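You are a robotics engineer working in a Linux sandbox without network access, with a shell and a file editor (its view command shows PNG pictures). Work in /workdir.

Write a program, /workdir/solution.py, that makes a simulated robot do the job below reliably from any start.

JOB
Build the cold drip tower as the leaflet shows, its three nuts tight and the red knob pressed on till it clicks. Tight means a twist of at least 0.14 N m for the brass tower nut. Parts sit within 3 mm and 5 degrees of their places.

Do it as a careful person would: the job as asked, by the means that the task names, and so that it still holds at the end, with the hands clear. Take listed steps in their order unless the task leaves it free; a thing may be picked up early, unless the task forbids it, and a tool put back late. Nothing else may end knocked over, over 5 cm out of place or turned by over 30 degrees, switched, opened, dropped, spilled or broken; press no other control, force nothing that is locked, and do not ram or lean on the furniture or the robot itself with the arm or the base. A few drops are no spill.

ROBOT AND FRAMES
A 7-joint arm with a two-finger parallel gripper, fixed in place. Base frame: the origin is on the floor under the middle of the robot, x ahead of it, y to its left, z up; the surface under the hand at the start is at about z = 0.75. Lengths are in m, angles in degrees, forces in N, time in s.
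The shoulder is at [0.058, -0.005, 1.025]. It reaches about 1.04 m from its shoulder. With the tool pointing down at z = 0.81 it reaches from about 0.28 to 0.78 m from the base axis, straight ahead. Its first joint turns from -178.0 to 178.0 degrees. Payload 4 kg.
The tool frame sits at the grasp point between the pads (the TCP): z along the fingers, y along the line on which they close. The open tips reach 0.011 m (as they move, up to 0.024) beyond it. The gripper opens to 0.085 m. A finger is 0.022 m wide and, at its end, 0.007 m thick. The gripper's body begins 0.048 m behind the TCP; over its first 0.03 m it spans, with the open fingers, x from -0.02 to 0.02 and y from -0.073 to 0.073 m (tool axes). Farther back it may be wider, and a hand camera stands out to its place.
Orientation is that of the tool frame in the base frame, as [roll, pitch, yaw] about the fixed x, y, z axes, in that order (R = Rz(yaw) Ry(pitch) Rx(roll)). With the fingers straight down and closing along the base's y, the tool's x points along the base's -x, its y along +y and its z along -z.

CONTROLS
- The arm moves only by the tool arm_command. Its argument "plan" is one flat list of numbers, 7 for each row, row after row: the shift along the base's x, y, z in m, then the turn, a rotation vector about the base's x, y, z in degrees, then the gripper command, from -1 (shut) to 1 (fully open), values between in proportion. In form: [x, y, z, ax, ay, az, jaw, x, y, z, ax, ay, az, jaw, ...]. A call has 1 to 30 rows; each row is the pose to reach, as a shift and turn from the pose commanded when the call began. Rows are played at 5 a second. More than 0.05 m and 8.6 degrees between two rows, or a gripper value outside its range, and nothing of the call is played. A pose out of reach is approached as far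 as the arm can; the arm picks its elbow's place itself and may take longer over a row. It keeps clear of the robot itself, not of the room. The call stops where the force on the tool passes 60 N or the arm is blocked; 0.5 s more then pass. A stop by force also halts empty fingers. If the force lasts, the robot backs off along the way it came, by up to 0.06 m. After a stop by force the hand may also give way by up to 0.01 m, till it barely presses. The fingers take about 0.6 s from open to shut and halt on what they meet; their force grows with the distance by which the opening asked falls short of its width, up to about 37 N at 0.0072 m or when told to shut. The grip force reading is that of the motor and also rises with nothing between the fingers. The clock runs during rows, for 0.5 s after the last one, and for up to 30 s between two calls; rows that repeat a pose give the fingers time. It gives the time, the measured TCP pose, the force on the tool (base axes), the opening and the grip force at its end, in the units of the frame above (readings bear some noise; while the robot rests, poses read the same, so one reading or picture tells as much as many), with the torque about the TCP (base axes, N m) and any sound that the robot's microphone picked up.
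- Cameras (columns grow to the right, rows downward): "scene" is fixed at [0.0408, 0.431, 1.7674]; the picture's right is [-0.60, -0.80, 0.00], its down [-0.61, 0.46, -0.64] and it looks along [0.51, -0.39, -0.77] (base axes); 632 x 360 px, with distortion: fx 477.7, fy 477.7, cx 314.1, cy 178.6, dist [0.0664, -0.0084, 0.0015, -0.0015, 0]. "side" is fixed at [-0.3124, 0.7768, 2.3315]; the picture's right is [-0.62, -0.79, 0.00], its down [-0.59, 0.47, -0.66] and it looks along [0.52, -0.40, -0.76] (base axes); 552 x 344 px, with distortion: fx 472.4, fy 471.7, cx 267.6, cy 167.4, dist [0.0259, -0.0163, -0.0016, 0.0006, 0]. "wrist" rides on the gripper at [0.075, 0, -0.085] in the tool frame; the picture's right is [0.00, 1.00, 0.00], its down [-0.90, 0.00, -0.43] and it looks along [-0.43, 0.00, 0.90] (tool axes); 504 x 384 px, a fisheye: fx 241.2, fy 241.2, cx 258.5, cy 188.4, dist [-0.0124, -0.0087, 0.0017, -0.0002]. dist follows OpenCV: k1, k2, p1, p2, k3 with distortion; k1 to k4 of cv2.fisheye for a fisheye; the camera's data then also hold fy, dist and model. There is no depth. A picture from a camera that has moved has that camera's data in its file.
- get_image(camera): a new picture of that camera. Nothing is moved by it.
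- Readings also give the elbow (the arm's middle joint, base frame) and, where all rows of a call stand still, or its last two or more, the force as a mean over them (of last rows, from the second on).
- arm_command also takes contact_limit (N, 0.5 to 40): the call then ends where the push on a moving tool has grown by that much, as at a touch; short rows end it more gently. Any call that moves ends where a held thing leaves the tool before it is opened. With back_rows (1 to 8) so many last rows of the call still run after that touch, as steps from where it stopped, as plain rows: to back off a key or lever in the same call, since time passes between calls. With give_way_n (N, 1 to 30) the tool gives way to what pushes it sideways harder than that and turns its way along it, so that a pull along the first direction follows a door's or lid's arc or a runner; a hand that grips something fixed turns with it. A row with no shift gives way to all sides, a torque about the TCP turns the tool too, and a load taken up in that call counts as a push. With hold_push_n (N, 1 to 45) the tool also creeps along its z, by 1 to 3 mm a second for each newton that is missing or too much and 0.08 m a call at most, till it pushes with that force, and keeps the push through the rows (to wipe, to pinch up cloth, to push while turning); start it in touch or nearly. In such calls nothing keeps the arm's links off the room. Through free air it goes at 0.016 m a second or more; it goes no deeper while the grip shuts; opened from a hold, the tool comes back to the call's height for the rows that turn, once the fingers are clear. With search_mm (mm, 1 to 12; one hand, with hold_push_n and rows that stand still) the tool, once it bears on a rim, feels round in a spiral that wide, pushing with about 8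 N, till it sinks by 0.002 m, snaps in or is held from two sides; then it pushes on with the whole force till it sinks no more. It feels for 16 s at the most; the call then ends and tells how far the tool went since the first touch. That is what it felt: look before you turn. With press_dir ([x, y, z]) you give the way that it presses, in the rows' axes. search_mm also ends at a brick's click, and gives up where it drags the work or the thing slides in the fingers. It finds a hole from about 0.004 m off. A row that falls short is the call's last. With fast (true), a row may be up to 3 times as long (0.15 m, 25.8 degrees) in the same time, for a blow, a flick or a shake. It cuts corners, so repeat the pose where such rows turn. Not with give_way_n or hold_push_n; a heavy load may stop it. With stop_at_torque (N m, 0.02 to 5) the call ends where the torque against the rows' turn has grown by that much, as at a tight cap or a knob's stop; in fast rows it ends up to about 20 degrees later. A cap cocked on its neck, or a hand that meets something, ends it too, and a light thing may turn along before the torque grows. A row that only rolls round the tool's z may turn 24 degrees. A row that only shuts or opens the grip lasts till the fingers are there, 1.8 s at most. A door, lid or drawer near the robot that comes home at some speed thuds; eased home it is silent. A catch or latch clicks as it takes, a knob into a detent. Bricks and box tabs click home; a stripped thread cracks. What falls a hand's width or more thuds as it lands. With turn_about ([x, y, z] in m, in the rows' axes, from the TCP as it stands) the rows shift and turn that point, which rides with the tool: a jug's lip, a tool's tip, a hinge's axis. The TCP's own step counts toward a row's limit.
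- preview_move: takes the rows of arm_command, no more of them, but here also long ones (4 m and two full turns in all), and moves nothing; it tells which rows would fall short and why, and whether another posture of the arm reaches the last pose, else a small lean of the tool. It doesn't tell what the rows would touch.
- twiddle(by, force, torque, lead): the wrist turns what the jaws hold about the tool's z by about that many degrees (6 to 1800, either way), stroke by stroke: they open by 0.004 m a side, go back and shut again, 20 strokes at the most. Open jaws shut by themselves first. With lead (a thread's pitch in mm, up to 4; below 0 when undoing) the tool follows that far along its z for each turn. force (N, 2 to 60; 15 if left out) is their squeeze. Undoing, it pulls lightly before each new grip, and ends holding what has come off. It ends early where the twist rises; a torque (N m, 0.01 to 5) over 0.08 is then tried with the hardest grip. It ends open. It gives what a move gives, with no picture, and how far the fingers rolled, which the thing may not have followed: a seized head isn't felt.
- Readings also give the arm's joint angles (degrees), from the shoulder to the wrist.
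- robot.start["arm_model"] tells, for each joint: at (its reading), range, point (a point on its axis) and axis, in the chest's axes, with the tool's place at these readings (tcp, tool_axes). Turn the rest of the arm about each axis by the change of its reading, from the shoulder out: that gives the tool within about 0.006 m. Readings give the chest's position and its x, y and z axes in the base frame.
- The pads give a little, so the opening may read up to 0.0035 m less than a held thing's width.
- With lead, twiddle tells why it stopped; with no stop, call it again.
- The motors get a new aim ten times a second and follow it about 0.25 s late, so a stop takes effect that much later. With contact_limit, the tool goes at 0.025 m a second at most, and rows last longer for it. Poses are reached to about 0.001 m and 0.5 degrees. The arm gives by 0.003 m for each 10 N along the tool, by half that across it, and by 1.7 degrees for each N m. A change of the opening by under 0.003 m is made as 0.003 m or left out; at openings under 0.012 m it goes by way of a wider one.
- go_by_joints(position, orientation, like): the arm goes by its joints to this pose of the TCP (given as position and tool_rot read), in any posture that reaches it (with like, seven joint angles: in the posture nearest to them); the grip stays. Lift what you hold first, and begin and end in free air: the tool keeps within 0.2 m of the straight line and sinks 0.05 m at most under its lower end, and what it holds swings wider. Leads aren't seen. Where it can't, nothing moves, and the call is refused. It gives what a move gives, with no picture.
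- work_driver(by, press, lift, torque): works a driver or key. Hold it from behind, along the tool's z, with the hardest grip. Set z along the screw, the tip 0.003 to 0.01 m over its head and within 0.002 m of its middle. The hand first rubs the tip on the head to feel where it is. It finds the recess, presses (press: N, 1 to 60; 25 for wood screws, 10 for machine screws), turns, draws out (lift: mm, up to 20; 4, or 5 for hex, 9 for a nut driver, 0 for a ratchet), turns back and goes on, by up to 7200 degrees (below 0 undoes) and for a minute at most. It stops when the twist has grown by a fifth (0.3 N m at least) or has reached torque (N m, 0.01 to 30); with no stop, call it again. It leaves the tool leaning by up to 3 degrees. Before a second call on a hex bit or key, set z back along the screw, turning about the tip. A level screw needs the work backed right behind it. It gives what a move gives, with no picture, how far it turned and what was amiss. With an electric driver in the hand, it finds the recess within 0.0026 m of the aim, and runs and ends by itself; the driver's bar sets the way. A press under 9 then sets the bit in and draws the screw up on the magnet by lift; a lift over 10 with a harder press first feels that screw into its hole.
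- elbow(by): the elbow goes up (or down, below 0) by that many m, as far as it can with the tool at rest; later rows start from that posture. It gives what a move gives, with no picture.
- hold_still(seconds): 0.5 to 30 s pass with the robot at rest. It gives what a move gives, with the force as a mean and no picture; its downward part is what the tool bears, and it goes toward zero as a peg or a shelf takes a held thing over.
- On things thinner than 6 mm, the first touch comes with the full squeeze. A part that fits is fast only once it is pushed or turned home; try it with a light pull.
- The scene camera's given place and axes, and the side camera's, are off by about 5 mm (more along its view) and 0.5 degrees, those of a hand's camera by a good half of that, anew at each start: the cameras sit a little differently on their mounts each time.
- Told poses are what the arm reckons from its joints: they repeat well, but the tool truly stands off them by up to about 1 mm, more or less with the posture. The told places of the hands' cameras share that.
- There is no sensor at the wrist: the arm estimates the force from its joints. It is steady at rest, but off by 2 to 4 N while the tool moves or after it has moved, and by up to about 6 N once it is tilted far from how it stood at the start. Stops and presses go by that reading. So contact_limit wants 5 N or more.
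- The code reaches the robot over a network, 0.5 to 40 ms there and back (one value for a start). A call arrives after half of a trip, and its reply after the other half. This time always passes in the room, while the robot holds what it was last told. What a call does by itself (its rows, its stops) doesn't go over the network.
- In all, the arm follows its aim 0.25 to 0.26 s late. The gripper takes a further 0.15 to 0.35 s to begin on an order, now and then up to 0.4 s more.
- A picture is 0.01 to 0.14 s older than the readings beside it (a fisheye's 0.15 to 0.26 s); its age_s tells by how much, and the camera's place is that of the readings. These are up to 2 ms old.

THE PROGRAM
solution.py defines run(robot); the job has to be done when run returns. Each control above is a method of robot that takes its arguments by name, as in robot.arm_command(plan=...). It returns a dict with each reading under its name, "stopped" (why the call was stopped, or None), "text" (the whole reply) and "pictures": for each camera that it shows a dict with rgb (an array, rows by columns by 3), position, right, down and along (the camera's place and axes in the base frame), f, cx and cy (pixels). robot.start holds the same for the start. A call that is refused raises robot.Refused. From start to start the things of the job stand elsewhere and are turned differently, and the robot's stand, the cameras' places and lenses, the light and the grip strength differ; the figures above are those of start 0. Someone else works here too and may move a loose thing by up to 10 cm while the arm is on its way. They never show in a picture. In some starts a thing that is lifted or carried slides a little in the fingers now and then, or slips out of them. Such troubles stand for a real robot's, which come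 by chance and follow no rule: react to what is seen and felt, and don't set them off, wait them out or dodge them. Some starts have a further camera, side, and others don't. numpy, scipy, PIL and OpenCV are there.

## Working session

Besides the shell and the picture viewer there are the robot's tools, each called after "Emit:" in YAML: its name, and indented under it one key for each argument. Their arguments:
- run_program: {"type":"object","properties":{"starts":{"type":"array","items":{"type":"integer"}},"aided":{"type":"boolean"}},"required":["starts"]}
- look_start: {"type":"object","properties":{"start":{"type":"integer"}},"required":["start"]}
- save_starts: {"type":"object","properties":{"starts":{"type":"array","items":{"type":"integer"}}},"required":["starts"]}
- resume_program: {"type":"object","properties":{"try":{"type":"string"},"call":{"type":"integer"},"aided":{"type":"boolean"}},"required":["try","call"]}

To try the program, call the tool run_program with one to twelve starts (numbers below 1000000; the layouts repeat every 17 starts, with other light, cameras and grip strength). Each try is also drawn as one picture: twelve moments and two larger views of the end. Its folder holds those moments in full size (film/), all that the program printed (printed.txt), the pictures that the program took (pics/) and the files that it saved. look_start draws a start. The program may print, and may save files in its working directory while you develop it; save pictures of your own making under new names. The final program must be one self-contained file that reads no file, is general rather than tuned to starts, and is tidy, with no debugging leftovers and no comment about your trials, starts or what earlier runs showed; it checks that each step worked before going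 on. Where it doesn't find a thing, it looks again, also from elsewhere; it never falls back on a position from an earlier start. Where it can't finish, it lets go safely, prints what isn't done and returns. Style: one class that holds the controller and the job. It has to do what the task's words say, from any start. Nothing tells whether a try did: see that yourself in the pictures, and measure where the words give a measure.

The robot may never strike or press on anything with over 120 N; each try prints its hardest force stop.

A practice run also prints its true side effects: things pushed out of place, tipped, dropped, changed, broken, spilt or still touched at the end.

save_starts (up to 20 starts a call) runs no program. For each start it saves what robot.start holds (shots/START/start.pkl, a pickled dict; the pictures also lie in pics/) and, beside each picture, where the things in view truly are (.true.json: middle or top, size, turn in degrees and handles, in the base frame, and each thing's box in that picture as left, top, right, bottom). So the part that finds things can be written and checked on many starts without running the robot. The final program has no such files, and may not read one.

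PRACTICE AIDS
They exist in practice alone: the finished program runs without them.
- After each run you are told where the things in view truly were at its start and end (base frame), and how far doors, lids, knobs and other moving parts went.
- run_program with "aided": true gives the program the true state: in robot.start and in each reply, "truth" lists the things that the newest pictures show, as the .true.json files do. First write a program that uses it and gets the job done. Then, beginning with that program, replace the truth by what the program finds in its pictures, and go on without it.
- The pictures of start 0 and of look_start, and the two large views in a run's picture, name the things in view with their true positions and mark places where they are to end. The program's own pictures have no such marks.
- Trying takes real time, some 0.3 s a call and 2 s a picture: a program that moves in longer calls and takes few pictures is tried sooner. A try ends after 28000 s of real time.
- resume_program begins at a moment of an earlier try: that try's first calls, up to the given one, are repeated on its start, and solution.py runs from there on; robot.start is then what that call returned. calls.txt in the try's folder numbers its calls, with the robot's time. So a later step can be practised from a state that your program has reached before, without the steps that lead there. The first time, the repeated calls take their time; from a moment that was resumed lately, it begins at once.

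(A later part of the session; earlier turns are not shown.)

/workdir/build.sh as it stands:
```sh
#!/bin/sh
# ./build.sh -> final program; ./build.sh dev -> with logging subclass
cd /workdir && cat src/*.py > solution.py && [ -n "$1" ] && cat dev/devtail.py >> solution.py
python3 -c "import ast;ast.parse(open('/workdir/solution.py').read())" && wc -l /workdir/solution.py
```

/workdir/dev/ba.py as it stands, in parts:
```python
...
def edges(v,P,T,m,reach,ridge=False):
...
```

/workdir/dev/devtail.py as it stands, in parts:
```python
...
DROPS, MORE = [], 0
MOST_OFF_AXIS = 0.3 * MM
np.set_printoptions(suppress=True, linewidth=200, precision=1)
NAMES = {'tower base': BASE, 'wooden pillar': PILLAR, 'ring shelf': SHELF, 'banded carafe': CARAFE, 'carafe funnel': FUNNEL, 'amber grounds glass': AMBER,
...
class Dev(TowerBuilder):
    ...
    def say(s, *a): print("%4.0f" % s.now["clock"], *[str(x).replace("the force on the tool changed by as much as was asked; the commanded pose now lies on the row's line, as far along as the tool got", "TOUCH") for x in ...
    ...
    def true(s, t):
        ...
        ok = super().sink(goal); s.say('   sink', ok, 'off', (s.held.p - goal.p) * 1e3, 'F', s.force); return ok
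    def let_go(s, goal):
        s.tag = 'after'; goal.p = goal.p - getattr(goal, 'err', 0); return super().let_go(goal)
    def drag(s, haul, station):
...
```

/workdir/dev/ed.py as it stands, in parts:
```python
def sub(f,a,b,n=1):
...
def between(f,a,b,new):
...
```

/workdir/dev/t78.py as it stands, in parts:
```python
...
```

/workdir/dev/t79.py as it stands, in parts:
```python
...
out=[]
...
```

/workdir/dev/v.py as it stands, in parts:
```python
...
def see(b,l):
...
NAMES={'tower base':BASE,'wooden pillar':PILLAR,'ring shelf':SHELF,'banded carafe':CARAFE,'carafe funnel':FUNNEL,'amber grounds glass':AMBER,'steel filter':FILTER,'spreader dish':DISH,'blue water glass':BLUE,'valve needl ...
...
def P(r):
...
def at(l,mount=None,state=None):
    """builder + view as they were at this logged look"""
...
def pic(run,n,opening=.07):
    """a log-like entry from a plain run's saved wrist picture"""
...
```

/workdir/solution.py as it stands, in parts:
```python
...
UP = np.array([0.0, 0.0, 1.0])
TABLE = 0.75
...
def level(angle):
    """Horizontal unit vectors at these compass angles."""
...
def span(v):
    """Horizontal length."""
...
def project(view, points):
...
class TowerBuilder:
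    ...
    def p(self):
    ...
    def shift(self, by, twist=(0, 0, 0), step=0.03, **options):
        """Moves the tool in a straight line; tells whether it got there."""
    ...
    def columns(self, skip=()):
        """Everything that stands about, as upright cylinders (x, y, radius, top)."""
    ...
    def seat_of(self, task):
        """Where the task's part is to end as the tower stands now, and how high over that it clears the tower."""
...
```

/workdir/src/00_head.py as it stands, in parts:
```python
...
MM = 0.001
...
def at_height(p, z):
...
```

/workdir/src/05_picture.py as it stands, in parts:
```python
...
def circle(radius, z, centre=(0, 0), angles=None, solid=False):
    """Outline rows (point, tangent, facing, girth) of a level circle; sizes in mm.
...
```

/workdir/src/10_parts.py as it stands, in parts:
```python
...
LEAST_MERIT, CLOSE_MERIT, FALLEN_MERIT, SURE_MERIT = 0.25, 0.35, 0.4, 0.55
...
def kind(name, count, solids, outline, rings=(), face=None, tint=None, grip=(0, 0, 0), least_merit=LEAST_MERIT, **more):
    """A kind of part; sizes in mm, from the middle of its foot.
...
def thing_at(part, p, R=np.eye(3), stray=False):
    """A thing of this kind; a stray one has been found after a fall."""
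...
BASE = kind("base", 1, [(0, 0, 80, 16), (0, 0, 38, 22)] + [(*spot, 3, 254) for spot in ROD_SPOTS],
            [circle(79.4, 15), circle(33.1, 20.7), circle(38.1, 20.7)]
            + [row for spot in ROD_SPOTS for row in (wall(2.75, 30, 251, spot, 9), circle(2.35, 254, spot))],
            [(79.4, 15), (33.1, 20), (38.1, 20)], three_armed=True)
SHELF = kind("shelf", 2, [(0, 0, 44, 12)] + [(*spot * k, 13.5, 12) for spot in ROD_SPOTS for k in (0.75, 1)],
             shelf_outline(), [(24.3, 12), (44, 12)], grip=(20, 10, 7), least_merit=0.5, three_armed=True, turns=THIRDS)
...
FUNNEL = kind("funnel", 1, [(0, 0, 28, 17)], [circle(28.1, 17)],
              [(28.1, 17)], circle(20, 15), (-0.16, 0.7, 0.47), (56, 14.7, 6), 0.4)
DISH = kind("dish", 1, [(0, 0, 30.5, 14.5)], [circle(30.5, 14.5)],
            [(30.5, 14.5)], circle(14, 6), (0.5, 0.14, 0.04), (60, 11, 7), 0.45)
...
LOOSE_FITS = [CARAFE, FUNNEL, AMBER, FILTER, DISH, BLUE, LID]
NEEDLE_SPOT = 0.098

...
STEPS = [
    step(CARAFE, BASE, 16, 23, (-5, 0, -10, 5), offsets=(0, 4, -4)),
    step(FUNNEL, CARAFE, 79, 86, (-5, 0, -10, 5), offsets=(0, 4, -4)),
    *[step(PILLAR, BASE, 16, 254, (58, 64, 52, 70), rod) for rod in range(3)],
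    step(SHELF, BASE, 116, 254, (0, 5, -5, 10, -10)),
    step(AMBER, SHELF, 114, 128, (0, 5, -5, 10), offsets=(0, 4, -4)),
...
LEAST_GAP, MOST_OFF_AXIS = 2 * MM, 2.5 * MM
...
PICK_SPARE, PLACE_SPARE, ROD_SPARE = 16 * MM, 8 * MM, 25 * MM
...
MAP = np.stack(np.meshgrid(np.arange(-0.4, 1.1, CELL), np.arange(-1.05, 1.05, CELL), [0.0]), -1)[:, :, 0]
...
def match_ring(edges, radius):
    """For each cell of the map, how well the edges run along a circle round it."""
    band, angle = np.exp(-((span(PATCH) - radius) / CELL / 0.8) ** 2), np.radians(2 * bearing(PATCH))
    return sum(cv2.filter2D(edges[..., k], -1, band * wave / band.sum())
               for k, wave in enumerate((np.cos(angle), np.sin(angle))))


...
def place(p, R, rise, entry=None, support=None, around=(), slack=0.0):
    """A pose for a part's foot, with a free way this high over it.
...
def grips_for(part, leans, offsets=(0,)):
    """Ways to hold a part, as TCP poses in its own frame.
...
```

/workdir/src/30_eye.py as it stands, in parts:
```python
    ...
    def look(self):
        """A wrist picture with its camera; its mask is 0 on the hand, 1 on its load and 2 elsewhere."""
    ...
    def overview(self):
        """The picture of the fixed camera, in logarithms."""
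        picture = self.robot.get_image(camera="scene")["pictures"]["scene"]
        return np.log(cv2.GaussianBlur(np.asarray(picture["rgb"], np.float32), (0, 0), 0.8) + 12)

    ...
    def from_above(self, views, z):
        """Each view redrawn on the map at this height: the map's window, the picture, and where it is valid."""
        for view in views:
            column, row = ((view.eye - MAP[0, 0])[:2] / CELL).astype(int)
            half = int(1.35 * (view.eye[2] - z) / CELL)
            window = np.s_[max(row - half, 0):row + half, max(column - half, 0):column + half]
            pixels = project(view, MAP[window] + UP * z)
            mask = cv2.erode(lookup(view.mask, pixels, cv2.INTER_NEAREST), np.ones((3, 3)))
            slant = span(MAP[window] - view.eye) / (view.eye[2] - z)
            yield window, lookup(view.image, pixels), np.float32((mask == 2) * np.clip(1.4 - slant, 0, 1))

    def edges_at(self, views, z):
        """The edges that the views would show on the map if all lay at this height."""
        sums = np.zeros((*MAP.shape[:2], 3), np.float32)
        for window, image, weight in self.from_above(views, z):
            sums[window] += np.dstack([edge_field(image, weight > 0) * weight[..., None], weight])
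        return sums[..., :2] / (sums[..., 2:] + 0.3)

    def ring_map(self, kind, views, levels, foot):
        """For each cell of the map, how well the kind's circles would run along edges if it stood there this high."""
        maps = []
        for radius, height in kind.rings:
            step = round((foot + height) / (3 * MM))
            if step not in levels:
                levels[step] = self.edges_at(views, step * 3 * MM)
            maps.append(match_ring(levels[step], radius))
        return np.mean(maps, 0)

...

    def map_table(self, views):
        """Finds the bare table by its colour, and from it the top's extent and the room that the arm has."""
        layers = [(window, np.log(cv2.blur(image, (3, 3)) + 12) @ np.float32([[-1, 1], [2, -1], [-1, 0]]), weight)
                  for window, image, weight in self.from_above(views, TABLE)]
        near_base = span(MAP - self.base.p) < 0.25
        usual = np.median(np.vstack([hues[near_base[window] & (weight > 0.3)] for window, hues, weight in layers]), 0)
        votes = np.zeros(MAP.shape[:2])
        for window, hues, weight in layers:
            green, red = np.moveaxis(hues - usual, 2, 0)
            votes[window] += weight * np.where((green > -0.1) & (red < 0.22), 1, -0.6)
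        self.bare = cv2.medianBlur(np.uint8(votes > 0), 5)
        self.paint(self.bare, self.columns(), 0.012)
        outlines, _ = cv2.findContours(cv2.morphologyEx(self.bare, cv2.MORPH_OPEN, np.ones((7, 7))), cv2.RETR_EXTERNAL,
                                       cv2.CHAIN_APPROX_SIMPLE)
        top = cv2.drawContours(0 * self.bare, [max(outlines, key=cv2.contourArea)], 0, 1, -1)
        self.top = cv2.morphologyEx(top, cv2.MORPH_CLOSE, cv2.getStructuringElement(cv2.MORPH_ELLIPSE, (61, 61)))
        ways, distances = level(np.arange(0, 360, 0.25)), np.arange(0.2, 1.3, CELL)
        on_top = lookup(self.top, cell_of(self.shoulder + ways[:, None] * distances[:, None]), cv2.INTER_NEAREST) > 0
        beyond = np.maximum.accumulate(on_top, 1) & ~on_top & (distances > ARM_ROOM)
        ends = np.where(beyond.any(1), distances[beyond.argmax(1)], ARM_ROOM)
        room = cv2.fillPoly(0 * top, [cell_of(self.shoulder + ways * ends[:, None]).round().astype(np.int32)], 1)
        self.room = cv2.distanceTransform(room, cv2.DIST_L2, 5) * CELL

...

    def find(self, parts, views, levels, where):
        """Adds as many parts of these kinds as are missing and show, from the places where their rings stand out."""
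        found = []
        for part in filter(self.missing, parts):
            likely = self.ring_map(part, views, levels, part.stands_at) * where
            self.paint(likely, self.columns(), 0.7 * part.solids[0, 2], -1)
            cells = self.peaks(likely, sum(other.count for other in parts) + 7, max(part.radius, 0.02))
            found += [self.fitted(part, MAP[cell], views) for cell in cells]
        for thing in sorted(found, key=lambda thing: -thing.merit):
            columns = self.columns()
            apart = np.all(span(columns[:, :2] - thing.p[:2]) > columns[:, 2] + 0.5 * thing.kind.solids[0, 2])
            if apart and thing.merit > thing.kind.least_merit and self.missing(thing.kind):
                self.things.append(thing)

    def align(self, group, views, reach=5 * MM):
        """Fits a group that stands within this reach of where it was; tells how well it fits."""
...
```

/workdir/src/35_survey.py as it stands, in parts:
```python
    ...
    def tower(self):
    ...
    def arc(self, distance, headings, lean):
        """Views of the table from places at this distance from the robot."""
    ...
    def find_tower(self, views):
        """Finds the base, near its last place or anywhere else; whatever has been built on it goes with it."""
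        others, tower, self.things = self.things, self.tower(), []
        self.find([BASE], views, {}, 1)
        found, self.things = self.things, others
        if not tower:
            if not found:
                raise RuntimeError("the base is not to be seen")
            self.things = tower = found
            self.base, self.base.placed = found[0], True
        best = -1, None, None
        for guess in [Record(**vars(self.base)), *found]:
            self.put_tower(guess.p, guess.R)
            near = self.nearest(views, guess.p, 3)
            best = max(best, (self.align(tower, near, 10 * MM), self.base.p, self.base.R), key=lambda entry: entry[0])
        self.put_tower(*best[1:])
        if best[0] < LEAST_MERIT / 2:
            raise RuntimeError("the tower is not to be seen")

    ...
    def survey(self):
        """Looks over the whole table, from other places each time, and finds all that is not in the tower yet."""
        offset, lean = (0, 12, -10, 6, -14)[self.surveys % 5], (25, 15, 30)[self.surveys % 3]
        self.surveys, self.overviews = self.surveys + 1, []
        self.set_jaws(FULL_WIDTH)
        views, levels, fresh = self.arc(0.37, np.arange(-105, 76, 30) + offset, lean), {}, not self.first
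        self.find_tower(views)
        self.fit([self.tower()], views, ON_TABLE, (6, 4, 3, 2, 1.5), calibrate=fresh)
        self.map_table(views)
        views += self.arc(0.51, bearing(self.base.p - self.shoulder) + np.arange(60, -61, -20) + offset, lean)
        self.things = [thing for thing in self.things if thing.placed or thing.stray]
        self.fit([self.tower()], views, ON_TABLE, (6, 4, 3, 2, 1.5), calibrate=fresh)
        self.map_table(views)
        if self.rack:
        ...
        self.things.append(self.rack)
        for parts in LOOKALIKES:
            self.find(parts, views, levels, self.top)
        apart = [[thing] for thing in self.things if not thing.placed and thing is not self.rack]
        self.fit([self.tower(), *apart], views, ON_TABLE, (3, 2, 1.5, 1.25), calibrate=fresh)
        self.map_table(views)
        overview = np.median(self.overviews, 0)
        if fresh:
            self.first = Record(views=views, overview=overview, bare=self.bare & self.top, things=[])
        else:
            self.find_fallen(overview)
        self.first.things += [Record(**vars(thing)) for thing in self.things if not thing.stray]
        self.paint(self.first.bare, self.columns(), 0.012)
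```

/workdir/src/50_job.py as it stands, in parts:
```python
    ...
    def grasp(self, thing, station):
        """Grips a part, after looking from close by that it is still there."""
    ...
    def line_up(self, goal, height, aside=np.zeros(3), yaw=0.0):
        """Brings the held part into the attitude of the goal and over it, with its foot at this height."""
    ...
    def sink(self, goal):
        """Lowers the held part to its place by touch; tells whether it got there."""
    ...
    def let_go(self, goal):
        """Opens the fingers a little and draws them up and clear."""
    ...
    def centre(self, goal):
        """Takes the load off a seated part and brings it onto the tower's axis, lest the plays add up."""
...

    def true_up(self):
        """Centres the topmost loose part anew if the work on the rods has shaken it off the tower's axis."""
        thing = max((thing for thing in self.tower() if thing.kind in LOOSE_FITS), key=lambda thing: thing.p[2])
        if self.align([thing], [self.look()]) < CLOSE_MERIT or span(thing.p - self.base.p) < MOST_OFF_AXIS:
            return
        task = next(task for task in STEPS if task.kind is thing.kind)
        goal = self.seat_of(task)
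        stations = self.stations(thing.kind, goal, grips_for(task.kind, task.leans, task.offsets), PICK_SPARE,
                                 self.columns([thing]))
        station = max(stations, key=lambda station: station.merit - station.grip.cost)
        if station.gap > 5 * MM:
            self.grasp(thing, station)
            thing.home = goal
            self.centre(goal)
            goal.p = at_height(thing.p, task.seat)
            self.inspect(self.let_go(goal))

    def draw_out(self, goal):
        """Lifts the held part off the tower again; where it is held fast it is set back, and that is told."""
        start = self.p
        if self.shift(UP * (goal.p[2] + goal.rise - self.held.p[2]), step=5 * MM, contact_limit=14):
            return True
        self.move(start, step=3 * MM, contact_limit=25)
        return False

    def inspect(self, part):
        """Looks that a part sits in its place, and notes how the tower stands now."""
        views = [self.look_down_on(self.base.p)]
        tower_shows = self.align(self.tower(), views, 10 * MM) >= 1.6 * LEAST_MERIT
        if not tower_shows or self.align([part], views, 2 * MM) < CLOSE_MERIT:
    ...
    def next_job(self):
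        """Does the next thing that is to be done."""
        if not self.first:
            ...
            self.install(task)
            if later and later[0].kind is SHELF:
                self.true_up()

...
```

View /workdir/tmp/a.png

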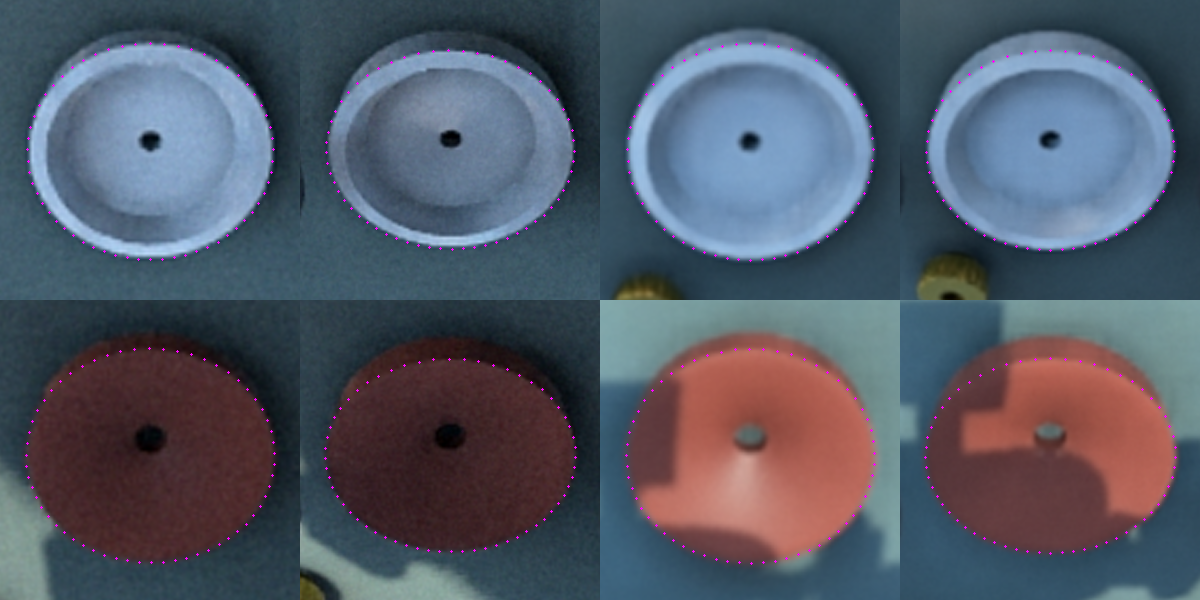

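```bash
cd /workdir && cat > dev/t82.py <<'E'
exec(open('/workdir/dev/t79.py').read().split('out=[]')[0])
V={'rim':[circle(30.5,14.5)],'+2h':[circle(30.5,14.5)]+[circle(2.8,4)]*2,'+3h':[circle(30.5,14.5)]+[circle(2.8,4)]*3,'+in+2h':[circle(30.5,14.5),circle(26,14.5)]+[circle(2.8,4)]*2,'+in+3h':[circle(30.5,14.5),circle(26,14.5)]+[circle(2.8,4)]*3}
for n in (607,639,715,744,747,753,757,761,771):
    v=see(b,pic(run,n,.061 if n==761 else .07)); print(n,end=' ')
    for name,o in V.items():
        DISH.outline=np.vstack(o); sh=thing_at(SHELF,at_height(b.base.p,.866),b.base.R); d=thing_at(DISH,at_height(b.base.p,.923)); b.things=[b.base,sh,d]
        b.align([sh],[v]); a=b.align([d],[v],10*MM); print(name,'%.2f'%a,((d.p-sh.p)[:2]*1e3).round(1),end=' | ')
    print()
for run in ('041_start10','041_start54','041_start64','041_start104','040_start102'):
    for n,l in P(run).items():
        k=sum(x[3] for x in l['things'])
        if l['tag']!='inspect' or k not in (10,12): continue
        T={NAMES[x['name']].name:np.array(x['centre']) for x in l['truth'] if x['name'] in NAMES}; print(run[9:],n,(T['dish']-T['base'])[:2]*1e3,end=' ')
        for name,o in V.items():
            DISH.outline=np.vstack(o); b,v=at(l); b.align(b.tower(),[v],10*MM); d=[t for t in b.things if t.kind is DISH][0]
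            a=b.align([d],[v],10*MM); print('%.2f'%a,((d.p-b.base.p)[:2]*1e3).round(1),end=' | ')
        print()
E
python3 dev/t82.py
```

```text
[  -0.09   -5.18   -0.33  -54.68 -138.96 -430.74]
607 rim 0.74 [ 7.8 -2.1] | +2h 0.74 [ 7.8 -2.1] | +3h 0.74 [ 7.8 -2.1] | +in+2h 0.62 [ 7.5 -2. ] | +in+3h 0.62 [ 7.5 -2. ] | 
639 rim 0.77 [ 7.5 -2.3] | +2h 0.77 [ 7.5 -2.3] | +3h 0.77 [ 7.5 -2.3] | +in+2h 0.64 [ 7.4 -2.1] | +in+3h 0.64 [ 7.4 -2.1] | 
715 rim 0.73 [ 7.6 -2.3] | +2h 0.73 [ 7.6 -2.3] | +3h 0.73 [ 7.6 -2.3] | +in+2h 0.58 [ 7.3 -2. ] | +in+3h 0.58 [ 7.3 -2. ] | 
744 rim 0.78 [ 7.5 -2.2] | +2h 0.78 [ 7.5 -2.2] | +3h 0.78 [ 7.5 -2.2] | +in+2h 0.65 [ 7.2 -2.1] | +in+3h 0.65 [ 7.2 -2.1] | 
747 rim 0.68 [ 7.4 -2.1] | +2h 0.68 [ 7.4 -2.1] | +3h 0.68 [ 7.4 -2.1] | +in+2h 0.52 [ 7.3 -1.9] | +in+3h 0.52 [ 7.3 -1.9] | 
753 rim 0.74 [ 7.8 -1.7] | +2h 0.74 [ 7.8 -1.7] | +3h 0.74 [ 7.8 -1.7] | +in+2h 0.48 [ 7.5 -1.9] | +in+3h 0.48 [ 7.5 -1.9] | 
757 rim 0.68 [ 7.8 -2.9] | +2h 0.68 [ 7.8 -2.9] | +3h 0.68 [ 7.8 -2.9] | +in+2h 0.37 [2.8 0.2] | +in+3h 0.37 [2.8 0.2] | 
761 rim 0.60 [ 6.4 -3.4] | +2h 0.60 [ 6.4 -3.4] | +3h 0.60 [ 6.4 -3.4] | +in+2h 0.44 [ 5.6 -0.2] | +in+3h 0.44 [ 5.6 -0.2] | 
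771 rim 0.60 [3.5 0.5] | +2h 0.60 [3.5 0.5] | +3h 0.60 [3.5 0.5] | +in+2h 0.46 [2.8 0.2] | +in+3h 0.46 [2.8 0.2] | 
10 93 [ 2. -1.] 0.71 [ 0.4 -0.9] | 0.71 [ 0.4 -0.9] | 0.71 [ 0.4 -0.9] | 0.57 [ 0.3 -0.9] | 0.57 [ 0.3 -0.9] | 
10 105 [1. 0.] 0.71 [ 0.7 -0.9] | 0.71 [ 0.7 -0.9] | 0.71 [ 0.7 -0.9] | 0.54 [ 0.6 -0.9] | 0.54 [ 0.6 -0.9] | 
54 101 [1. 0.] 0.80 [ 0.4 -0.1] | 0.80 [ 0.4 -0.1] | 0.80 [ 0.4 -0.1] | 0.68 [ 0.5 -0.1] | 0.68 [ 0.5 -0.1] | 
54 113 [0. 0.] 0.82 [ 0.3 -0.2] | 0.82 [ 0.3 -0.2] | 0.82 [ 0.3 -0.2] | 0.70 [ 0.3 -0.1] | 0.70 [ 0.3 -0.1] | 
64 147 [1. 0.] 0.83 [ 0.5 -0.4] | 0.83 [ 0.5 -0.4] | 0.83 [ 0.5 -0.4] | 0.71 [ 0.5 -0.3] | 0.71 [ 0.5 -0.3] | 
64 159 [1. 0.] 0.84 [ 0.4 -0.6] | 0.84 [ 0.4 -0.6] | 0.84 [ 0.4 -0.6] | 0.73 [ 0.3 -0.6] | 0.73 [ 0.3 -0.6] | 
104 94 [0. 0.] 0.72 [ 0.2 -0.3] | 0.72 [ 0.2 -0.3] | 0.72 [ 0.2 -0.3] | 0.59 [ 0.1 -0.4] | 0.59 [ 0.1 -0.4] | 
104 106 [0. 0.] 0.76 [ 0.1 -0.4] | 0.76 [ 0.1 -0.4] | 0.76 [ 0.1 -0.4] | 0.62 [ 0.  -0.5] | 0.62 [ 0.  -0.5] | 
102 108 [0. 0.] 0.72 [ 0.3 -0.2] | 0.72 [ 0.3 -0.2] | 0.72 [ 0.3 -0.2] | 0.57 [ 0.1 -0.3] | 0.57 [ 0.1 -0.3] | 
102 120 [0. 0.] 0.75 [ 0.3 -0.2] | 0.75 [ 0.3 -0.2] | 0.75 [ 0.3 -0.2] | 0.57 [ 0.1 -0.2] | 0.57 [ 0.1 -0.2] | 
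```

```bash
cd /workdir && python3 - <<'E'
import sys; sys.path.insert(0,'dev')
from ed import *
J='src/50_job.py'
between(J,'    def true_up(self):','    def draw_out(self, goal):','''    def true_up(self):
        """Looks that the funnel or the dish, whichever is on top, sits on the tower's axis, and else puts it there."""
        thing = max((thing for thing in self.tower() if thing.kind in SHALLOW_FITS), key=lambda thing: thing.p[2])
        for attempt in range(4):
            if self.align([thing], [self.look()], 12 * MM) < CLOSE_MERIT or span(thing.p - self.base.p) < MOST_OFF_AXIS:
                return
            if attempt == 3 or not self.reseat(thing):
                break
        self.faults.append("the %s sits off the middle" % thing.kind.name)

    def reseat(self, thing):
        """Centres a part of the tower, lifting it only if it is out of its seat; tells whether the hand got at it."""
        task = next(task for task in STEPS if task.kind is thing.kind)
        goal, grips = self.seat_of(task), grips_for(task.kind, task.leans, np.arange(-8, 9, 4) * MM)
        stations = self.stations(task.kind, place(thing.p, thing.R, goal.rise), grips, PICK_SPARE, self.columns([thing]))
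        station = max(stations, key=lambda station: station.merit - station.grip.cost)
        if station.gap < 2 * LEAST_GAP:
            return False
        self.grasp(thing, station)
        thing.home = goal
        if span(thing.p - self.base.p) > 4.5 * MM:
            self.shift(UP * (goal.entry + 5 * MM - thing.p[2]))
            self.line_up(goal, thing.p[2])
            self.sink(goal)
        self.centre(goal)
        self.inspect(self.let_go(goal))
        return True

''')
sub(J,"            if later and later[0].kind is SHELF:","            if task.kind in SHALLOW_FITS or later and later[0].kind is SHELF:")
sub('src/10_parts.py',"NEEDLE_SPOT = 0.098","SHALLOW_FITS = [FUNNEL, DISH]\nNEEDLE_SPOT = 0.098")
Y='src/30_eye.py'
sub(Y,'''        return np.log(cv2.GaussianBlur(np.asarray(picture["rgb"], np.float32), (0, 0), 0.8) + 12)''','''        return np.float16(np.log(cv2.GaussianBlur(np.asarray(picture["rgb"], np.float32), (0, 0), 0.8) + 12))''')
sub(Y,"        return sums[..., :2] / (sums[..., 2:] + 0.3)","        return np.float16(sums[..., :2] / (sums[..., 2:] + 0.3))")
sub('src/10_parts.py',"cv2.filter2D(edges[..., k], -1,","cv2.filter2D(np.float32(edges[..., k]), -1,")
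between(Y,'    def map_table(self, views):','            green, red = np.moveaxis','''    def table_hues(self, views):
        """As from_above for the table's height, with greenness and redness in place of the picture."""
        for window, image, weight in self.from_above(views, TABLE):
            yield window, np.log(cv2.blur(image, (3, 3)) + 12) @ np.float32([[-1, 1], [2, -1], [-1, 0]]), weight

    def map_table(self, views):
        """Finds the bare table by its colour, and from it the top's extent and the room that the arm has."""
        near_base, votes = span(MAP - self.base.p) < 0.25, np.zeros(MAP.shape[:2])
        usual = np.median(np.vstack([hues[near_base[window] & (weight > 0.3)]
                                     for window, hues, weight in self.table_hues(views)]), 0)
        for window, hues, weight in self.table_hues(views):
''')
sub(Y,'    def find(self, parts, views, levels, where):','    def find(self, parts, views, where):')
sub(Y,'''        found = []
        for part in filter(self.missing, parts):''','''        found, levels = [], {}
        for part in filter(self.missing, parts):''')
S='src/35_survey.py'
sub(S,'self.find([BASE], views, {}, 1)','self.find([BASE], views, 1)')
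sub(S,'views, levels, fresh = self.arc(0.37, np.arange(-105, 76, 30) + offset, lean), {}, not self.first','views, fresh = self.arc(0.37, np.arange(-105, 76, 30) + offset, lean), not self.first')
sub(S,'views, levels, ','views, ',0)
sub(S,'''            self.first = Record(views=views, overview''','''            edges = [Record(**{**vars(view), "image": None}) for view in views]
            self.first = Record(views=edges, overview''')
E
grep -n "first.views" src/*.py; ./build.sh; awk 'length>120' solution.py; python3 dev/t78.py 041_start104
```

```text
src/36_fallen.py:85:                doubt += 1.5 * max(self.agreement([thing], self.nearest(self.first.views, spot))[0] - 0.2, 0)
1801 /workdir/solution.py
        stations = self.stations(task.kind, place(thing.p, thing.R, goal.rise), grips, PICK_SPARE, self.columns([thing]))
bare (10, 10)
imports (77, 77)
module (106, 123)
logs 17 (116, 123)
tour (171, 170)
find (171, 237) 3.0s
find_tower (171, 237) 4.1s
map_table (200, 245) 1.3s
tour (215, 245)
map_table (233, 285) 2.3s
find (253, 285) 1.5s
find_rack (253, 285) 0.1s
tour (253, 285)
tour (253, 285)
find (254, 298) 3.5s
find (263, 317) 18.9s
find (264, 317) 8.5s
map_table (243, 317) 2.4s
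end (243, 317)
base 0.64 [746.1  30. ] pill 0.68 [486.  227.8] pill 0.67 [562.2 144.7] pill 0.67 [536.4 241.3] pill 0.65 [549.3 192.9] pill 0.64 [511.9 131.2] pill 0.61 [499.  179.5] need 0.48 [549.6  91.5] rack 0.00 [525.1 186.8] shel 0.91 [588.9 338.8] shel 0.83 [834.2 246.8] dish 0.94 [ 461.9 -459.5] funn 0.90 [566.6 -33.1] lid 0.84 [ 668.9 -329.1] ambe 0.69 [ 721.2 -179.6] cara 0.62 [ 425. -126.] blue 0.51 [ 673.8 -450.2] nut 0.79 [ 433.9 -260.6] nut 0.76 [ 591.6 -193.7] knob 0.73 [ 367.3 -500.1] nut 0.72 [ 608.9 -450.9] filt 0.48 [ 454.3 -375. ]
```

```bash
cd /workdir && python3 - <<'E'
import sys; sys.path.insert(0,'dev')
from ed import *
J='src/50_job.py'
sub(J,'''        stations = self.stations(task.kind, place(thing.p, thing.R, goal.rise), grips, PICK_SPARE, self.columns([thing]))
        station = max(stations, key=lambda station: station.merit - station.grip.cost)
''','''        station = max(self.stations(task.kind, place(thing.p, thing.R, goal.rise), grips, PICK_SPARE,
                                    self.columns([thing])), key=lambda station: station.merit - station.grip.cost)
''')
sub('src/30_eye.py','pixels = project(view, MAP[window] + UP * z)','pixels = np.vstack([np.float32(project(view, rows + UP * z)) for rows in np.array_split(MAP[window], 12)])')
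D='dev/devtail.py'
sub(D,'MOST_OFF_AXIS = 0.3 * MM\n',"MISSEAT = ['funnel', 'dish']\n")
sub(D,"    def let_go(s, goal):\n","""    def reseat(s, t):
        s.say('   NOTE reseat', t.kind.name, (t.p - s.base.p)[:2] * 1e3, s.true(t)); ok = super().reseat(t); s.say('   NOTE reseated', ok, (t.p - s.base.p)[:2] * 1e3, s.true(t)); return ok
    def let_go(s, goal):
        if s.held.kind.name in MISSEAT and s.held.placed:
            MISSEAT.remove(s.held.kind.name); s.shift(UP * (goal.entry + MM - s.held.p[2])); s.shift(at_height(s.R @ level(s.rng.uniform(-50, 50)), 0) * s.rng.uniform(4, 8) * MM)
""")
E
./build.sh; awk 'length>120' solution.py; python3 dev/t78.py 041_start104 | tail -6; python3 dev/t50.py | tail -2; cat > dev/t83.py <<'E'
exec(open('/workdir/dev/v.py').read())
for run in ('041_start10','041_start54','041_start64','041_start104','040_start102','040_start10','040_start54','040_start64','039_start104'):
    print(run,end=' ')
    for n,l in P(run).items():
        k=sum(x[3] for x in l['things'])
        if l['tag']!='inspect' or k not in (3,6): continue
        T={NAMES[x['name']].name:np.array(x['centre']) for x in l['truth'] if x['name'] in NAMES}
        b,v=at(l); b.align(b.tower(),[v],10*MM); d=[t for t in b.things if t.kind is FUNNEL][0]
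        a=b.align([d],[v],12*MM); print('%.2f'%a,((d.p-b.base.p)[:2]*1e3).round(1),(T['funnel']-T['base'])[:2]*1e3,end=' | ')
    print()
E
python3 dev/t83.py; ./build.sh dev
```

```text
1801 /workdir/solution.py
find (247, 278) 3.2s
find (232, 287) 17.6s
find (241, 287) 7.9s
map_table (242, 310) 2.2s
end (242, 310)
base 0.64 [746.1  30. ] pill 0.68 [486.  227.8] pill 0.67 [562.2 144.7] pill 0.67 [536.4 241.3] pill 0.65 [549.3 192.9] pill 0.64 [511.9 131.2] pill 0.61 [499.  179.5] need 0.48 [549.6  91.5] rack 0.00 [525.1 186.8] shel 0.91 [588.9 338.8] shel 0.83 [834.2 246.8] dish 0.94 [ 461.9 -459.5] funn 0.90 [566.6 -33.1] lid 0.84 [ 668.9 -329.1] ambe 0.69 [ 721.2 -179.6] cara 0.62 [ 425. -126.] blue 0.51 [ 673.8 -450.2] nut 0.79 [ 433.9 -260.6] nut 0.76 [ 591.6 -193.7] knob 0.73 [ 367.3 -500.1] nut 0.72 [ 608.9 -450.9] filt 0.48 [ 454.3 -375. ]
0.16308081691444265 180.0
0.9099240303039551
041_start10 0.80 [ 0.9 -0.6] [ 1. -1.] | 0.78 [ 1.1 -0.8] [ 1. -1.] | 0.82 [ 0.9 -0.5] [ 1. -1.] | 
041_start54 0.82 [-0.  -0.3] [ 0. -1.] | 0.82 [-0.7 -0.4] [-1.  0.] | 0.79 [-0.3 -0.6] [-1.  0.] | 
041_start64 0.87 [0.6 1.2] [1. 2.] | 0.85 [1.5 1.5] [2. 2.] | 0.88 [0.6 0.8] [1. 1.] | 
041_start104 0.84 [0.1 0.6] [0. 0.] | 0.85 [-2.1  1.8] [-3.  1.] | 0.79 [0.4 0.6] [1. 0.] | 
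040_start102 0.79 [-0.5  0.4] [0. 0.] | 0.80 [ 0.6 -0.1] [ 1. -1.] | 
040_start10 0.78 [ 0.6 -0.6] [1. 0.] | 0.78 [ 1.6 -2.8] [ 2. -2.] | 
040_start54 0.82 [ 0.1 -1. ] [ 0. -2.] | 0.83 [-0.  -2.3] [ 0. -2.] | 
040_start64 0.86 [0.4 0.8] [1. 1.] | 0.85 [1.7 2.6] [2. 3.] | 
039_start104 0.84 [0.7 1.5] [0. 1.] | 0.84 [2.8 1.7] [3. 1.] | 
1983 /workdir/solution.py
```

```bash
cd /workdir && cat build.sh && ls src dev && head -40 dev/devtail.py && wc -l solution.py
```

```text
#!/bin/sh
# ./build.sh -> final program; ./build.sh dev -> with logging subclass
cd /workdir && cat src/*.py > solution.py && [ -n "$1" ] && cat dev/devtail.py >> solution.py
python3 -c "import ast;ast.parse(open('/workdir/solution.py').read())" && wc -l /workdir/solution.py
dev:
__pycache__
ba.py
brief.sh
cam.py
crop.py
devtail.py
ed.py
ends.py
hand.py
ikchk.py
kin.py
lib.py
mont.py
odd.py
ortho.py
rec.py
rec.sh
rz.py
sinks.py
slides.py
t1.py
t10.py
t11.py
t12.py
t13.py
t14.py
t15.py
t16.py
t17.py
t18.py
t19.py
t2.py
t20.py
t21.py
t22.py
t23.py
t24.py
t25.py
t26.py
t27.py
t28.py
t29.py
t3.py
t30.py
t31.py
t32.py
t33.py
t34.py
t35.py
t36.py
t37.py
t38.py
t39.py
t4.py
t40.py
t41.py
t42.py
t43.py
t5.py
t50.py
t51.py
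t52.py
t53.py
t54.py
t55.py
t56.py
t57.py
t58.py
t59.py
t6.py
t60.py
t61.py
t62.py
t63.py
t64.py
t65.py
t66.py
t67.py
t68.py
t7.py
t70.py
t71.py
t72.py
t73.py
t74.py
t75.py
t76.py
t77.py
t78.py
t79.py
t8.py
t80.py
t81.py
t82.py
t83.py
t9.py
top.py
v.py

src:
00_head.py
05_picture.py
10_parts.py
20_arm.py
30_eye.py
35_survey.py
36_fallen.py
40_plan.py
50_job.py


import pickle, time, traceback
FULL = False
LAY = []; FLIP = True
STRESS = 0; OVER = []
DROPS, MORE = [], 0
MISSEAT = ['funnel', 'dish']
np.set_printoptions(suppress=True, linewidth=200, precision=1)
NAMES = {'tower base': BASE, 'wooden pillar': PILLAR, 'ring shelf': SHELF, 'banded carafe': CARAFE, 'carafe funnel': FUNNEL, 'amber grounds glass': AMBER,
         'steel filter': FILTER, 'spreader dish': DISH, 'blue water glass': BLUE, 'valve needle': NEEDLE, 'wooden lid': LID}


class Spy:
    def __init__(s, robot): s.r = robot; s.start = robot.start; s.Refused = robot.Refused; s.last = None; s.n = 0
    def __getattr__(s, name):
        def call(**k):
            s.last = getattr(s.r, name)(**k); s.n += 1; return s.last
        return call


class Dev(TowerBuilder):
    def __init__(s, robot):
        super().__init__(Spy(robot)); s.file = open('log.pks', 'wb'); s.out = open('dev.txt', 'w'); s.looks = 0; s.tag = ''; s.t0 = time.time(); s.truth = []; s.known = set(robot.start);  s.rng = np.random.default_rng(int(abs(robot.start['position'][0]) * 1e4))
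        s.drops = list(DROPS) + list(s.rng.choice(['shelf', 'shelf', 'pillar', 'filter', 'dish', 'lid', 'knob', 'funnel', 'needle', 'carafe', 'amber glass', 'blue glass'], MORE, replace=False))
    def say(s, *a): print("%4.0f" % s.now["clock"], *[str(x).replace("the force on the tool changed by as much as was asked; the commanded pose now lies on the row's line, as far along as the tool got", "TOUCH") for x in a], file=s.out, flush=True)
    def take(s, reply):
        super().take(reply)
        extra = [l for l in reply['text'].split('\n') if l.split(':')[0] not in s.known and not l.startswith(("joints allow", "strokes", "mean force"))]
        extra = [l for l in extra if not l.startswith('stops so far')]
        if 'heard' in reply['text']: extra.append(repr(reply.get('heard')))
        if extra: s.say('      >', ' | '.join(extra).replace('; the commanded pose is now the measured one', '')[:260], 'foot' if s.held else 'tcp', (s.held.p if s.held else s.p) * 1e3, 'F', s.force, 'w%.1f' % (s.width * 1e3))
    def state(s):
        return [(t.kind.name, t.p.copy(), t.R.copy(), t.placed, t is s.held) for t in s.things]
    def look(s):
        v = super().look(); r = s.robot.last; s.truth = r.get('truth') or []; s.looks += 1
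        pickle.dump(dict(n=s.looks, tag=s.tag, q=s.now['joint angles'], position=s.now['position'], tool_rot=s.now['tool_rot'], opening=s.now['opening'], pic=r['pictures']['wrist'],
                         truth=s.truth, things=s.state(), mount=s.mount.copy(), grip=s.grip and (s.grip.p, s.grip.R), traced=s.traced, clock=s.now['clock']), s.file); s.file.flush()
        s.view = v; return v
    def true(s, t):
1983 solution.py
```

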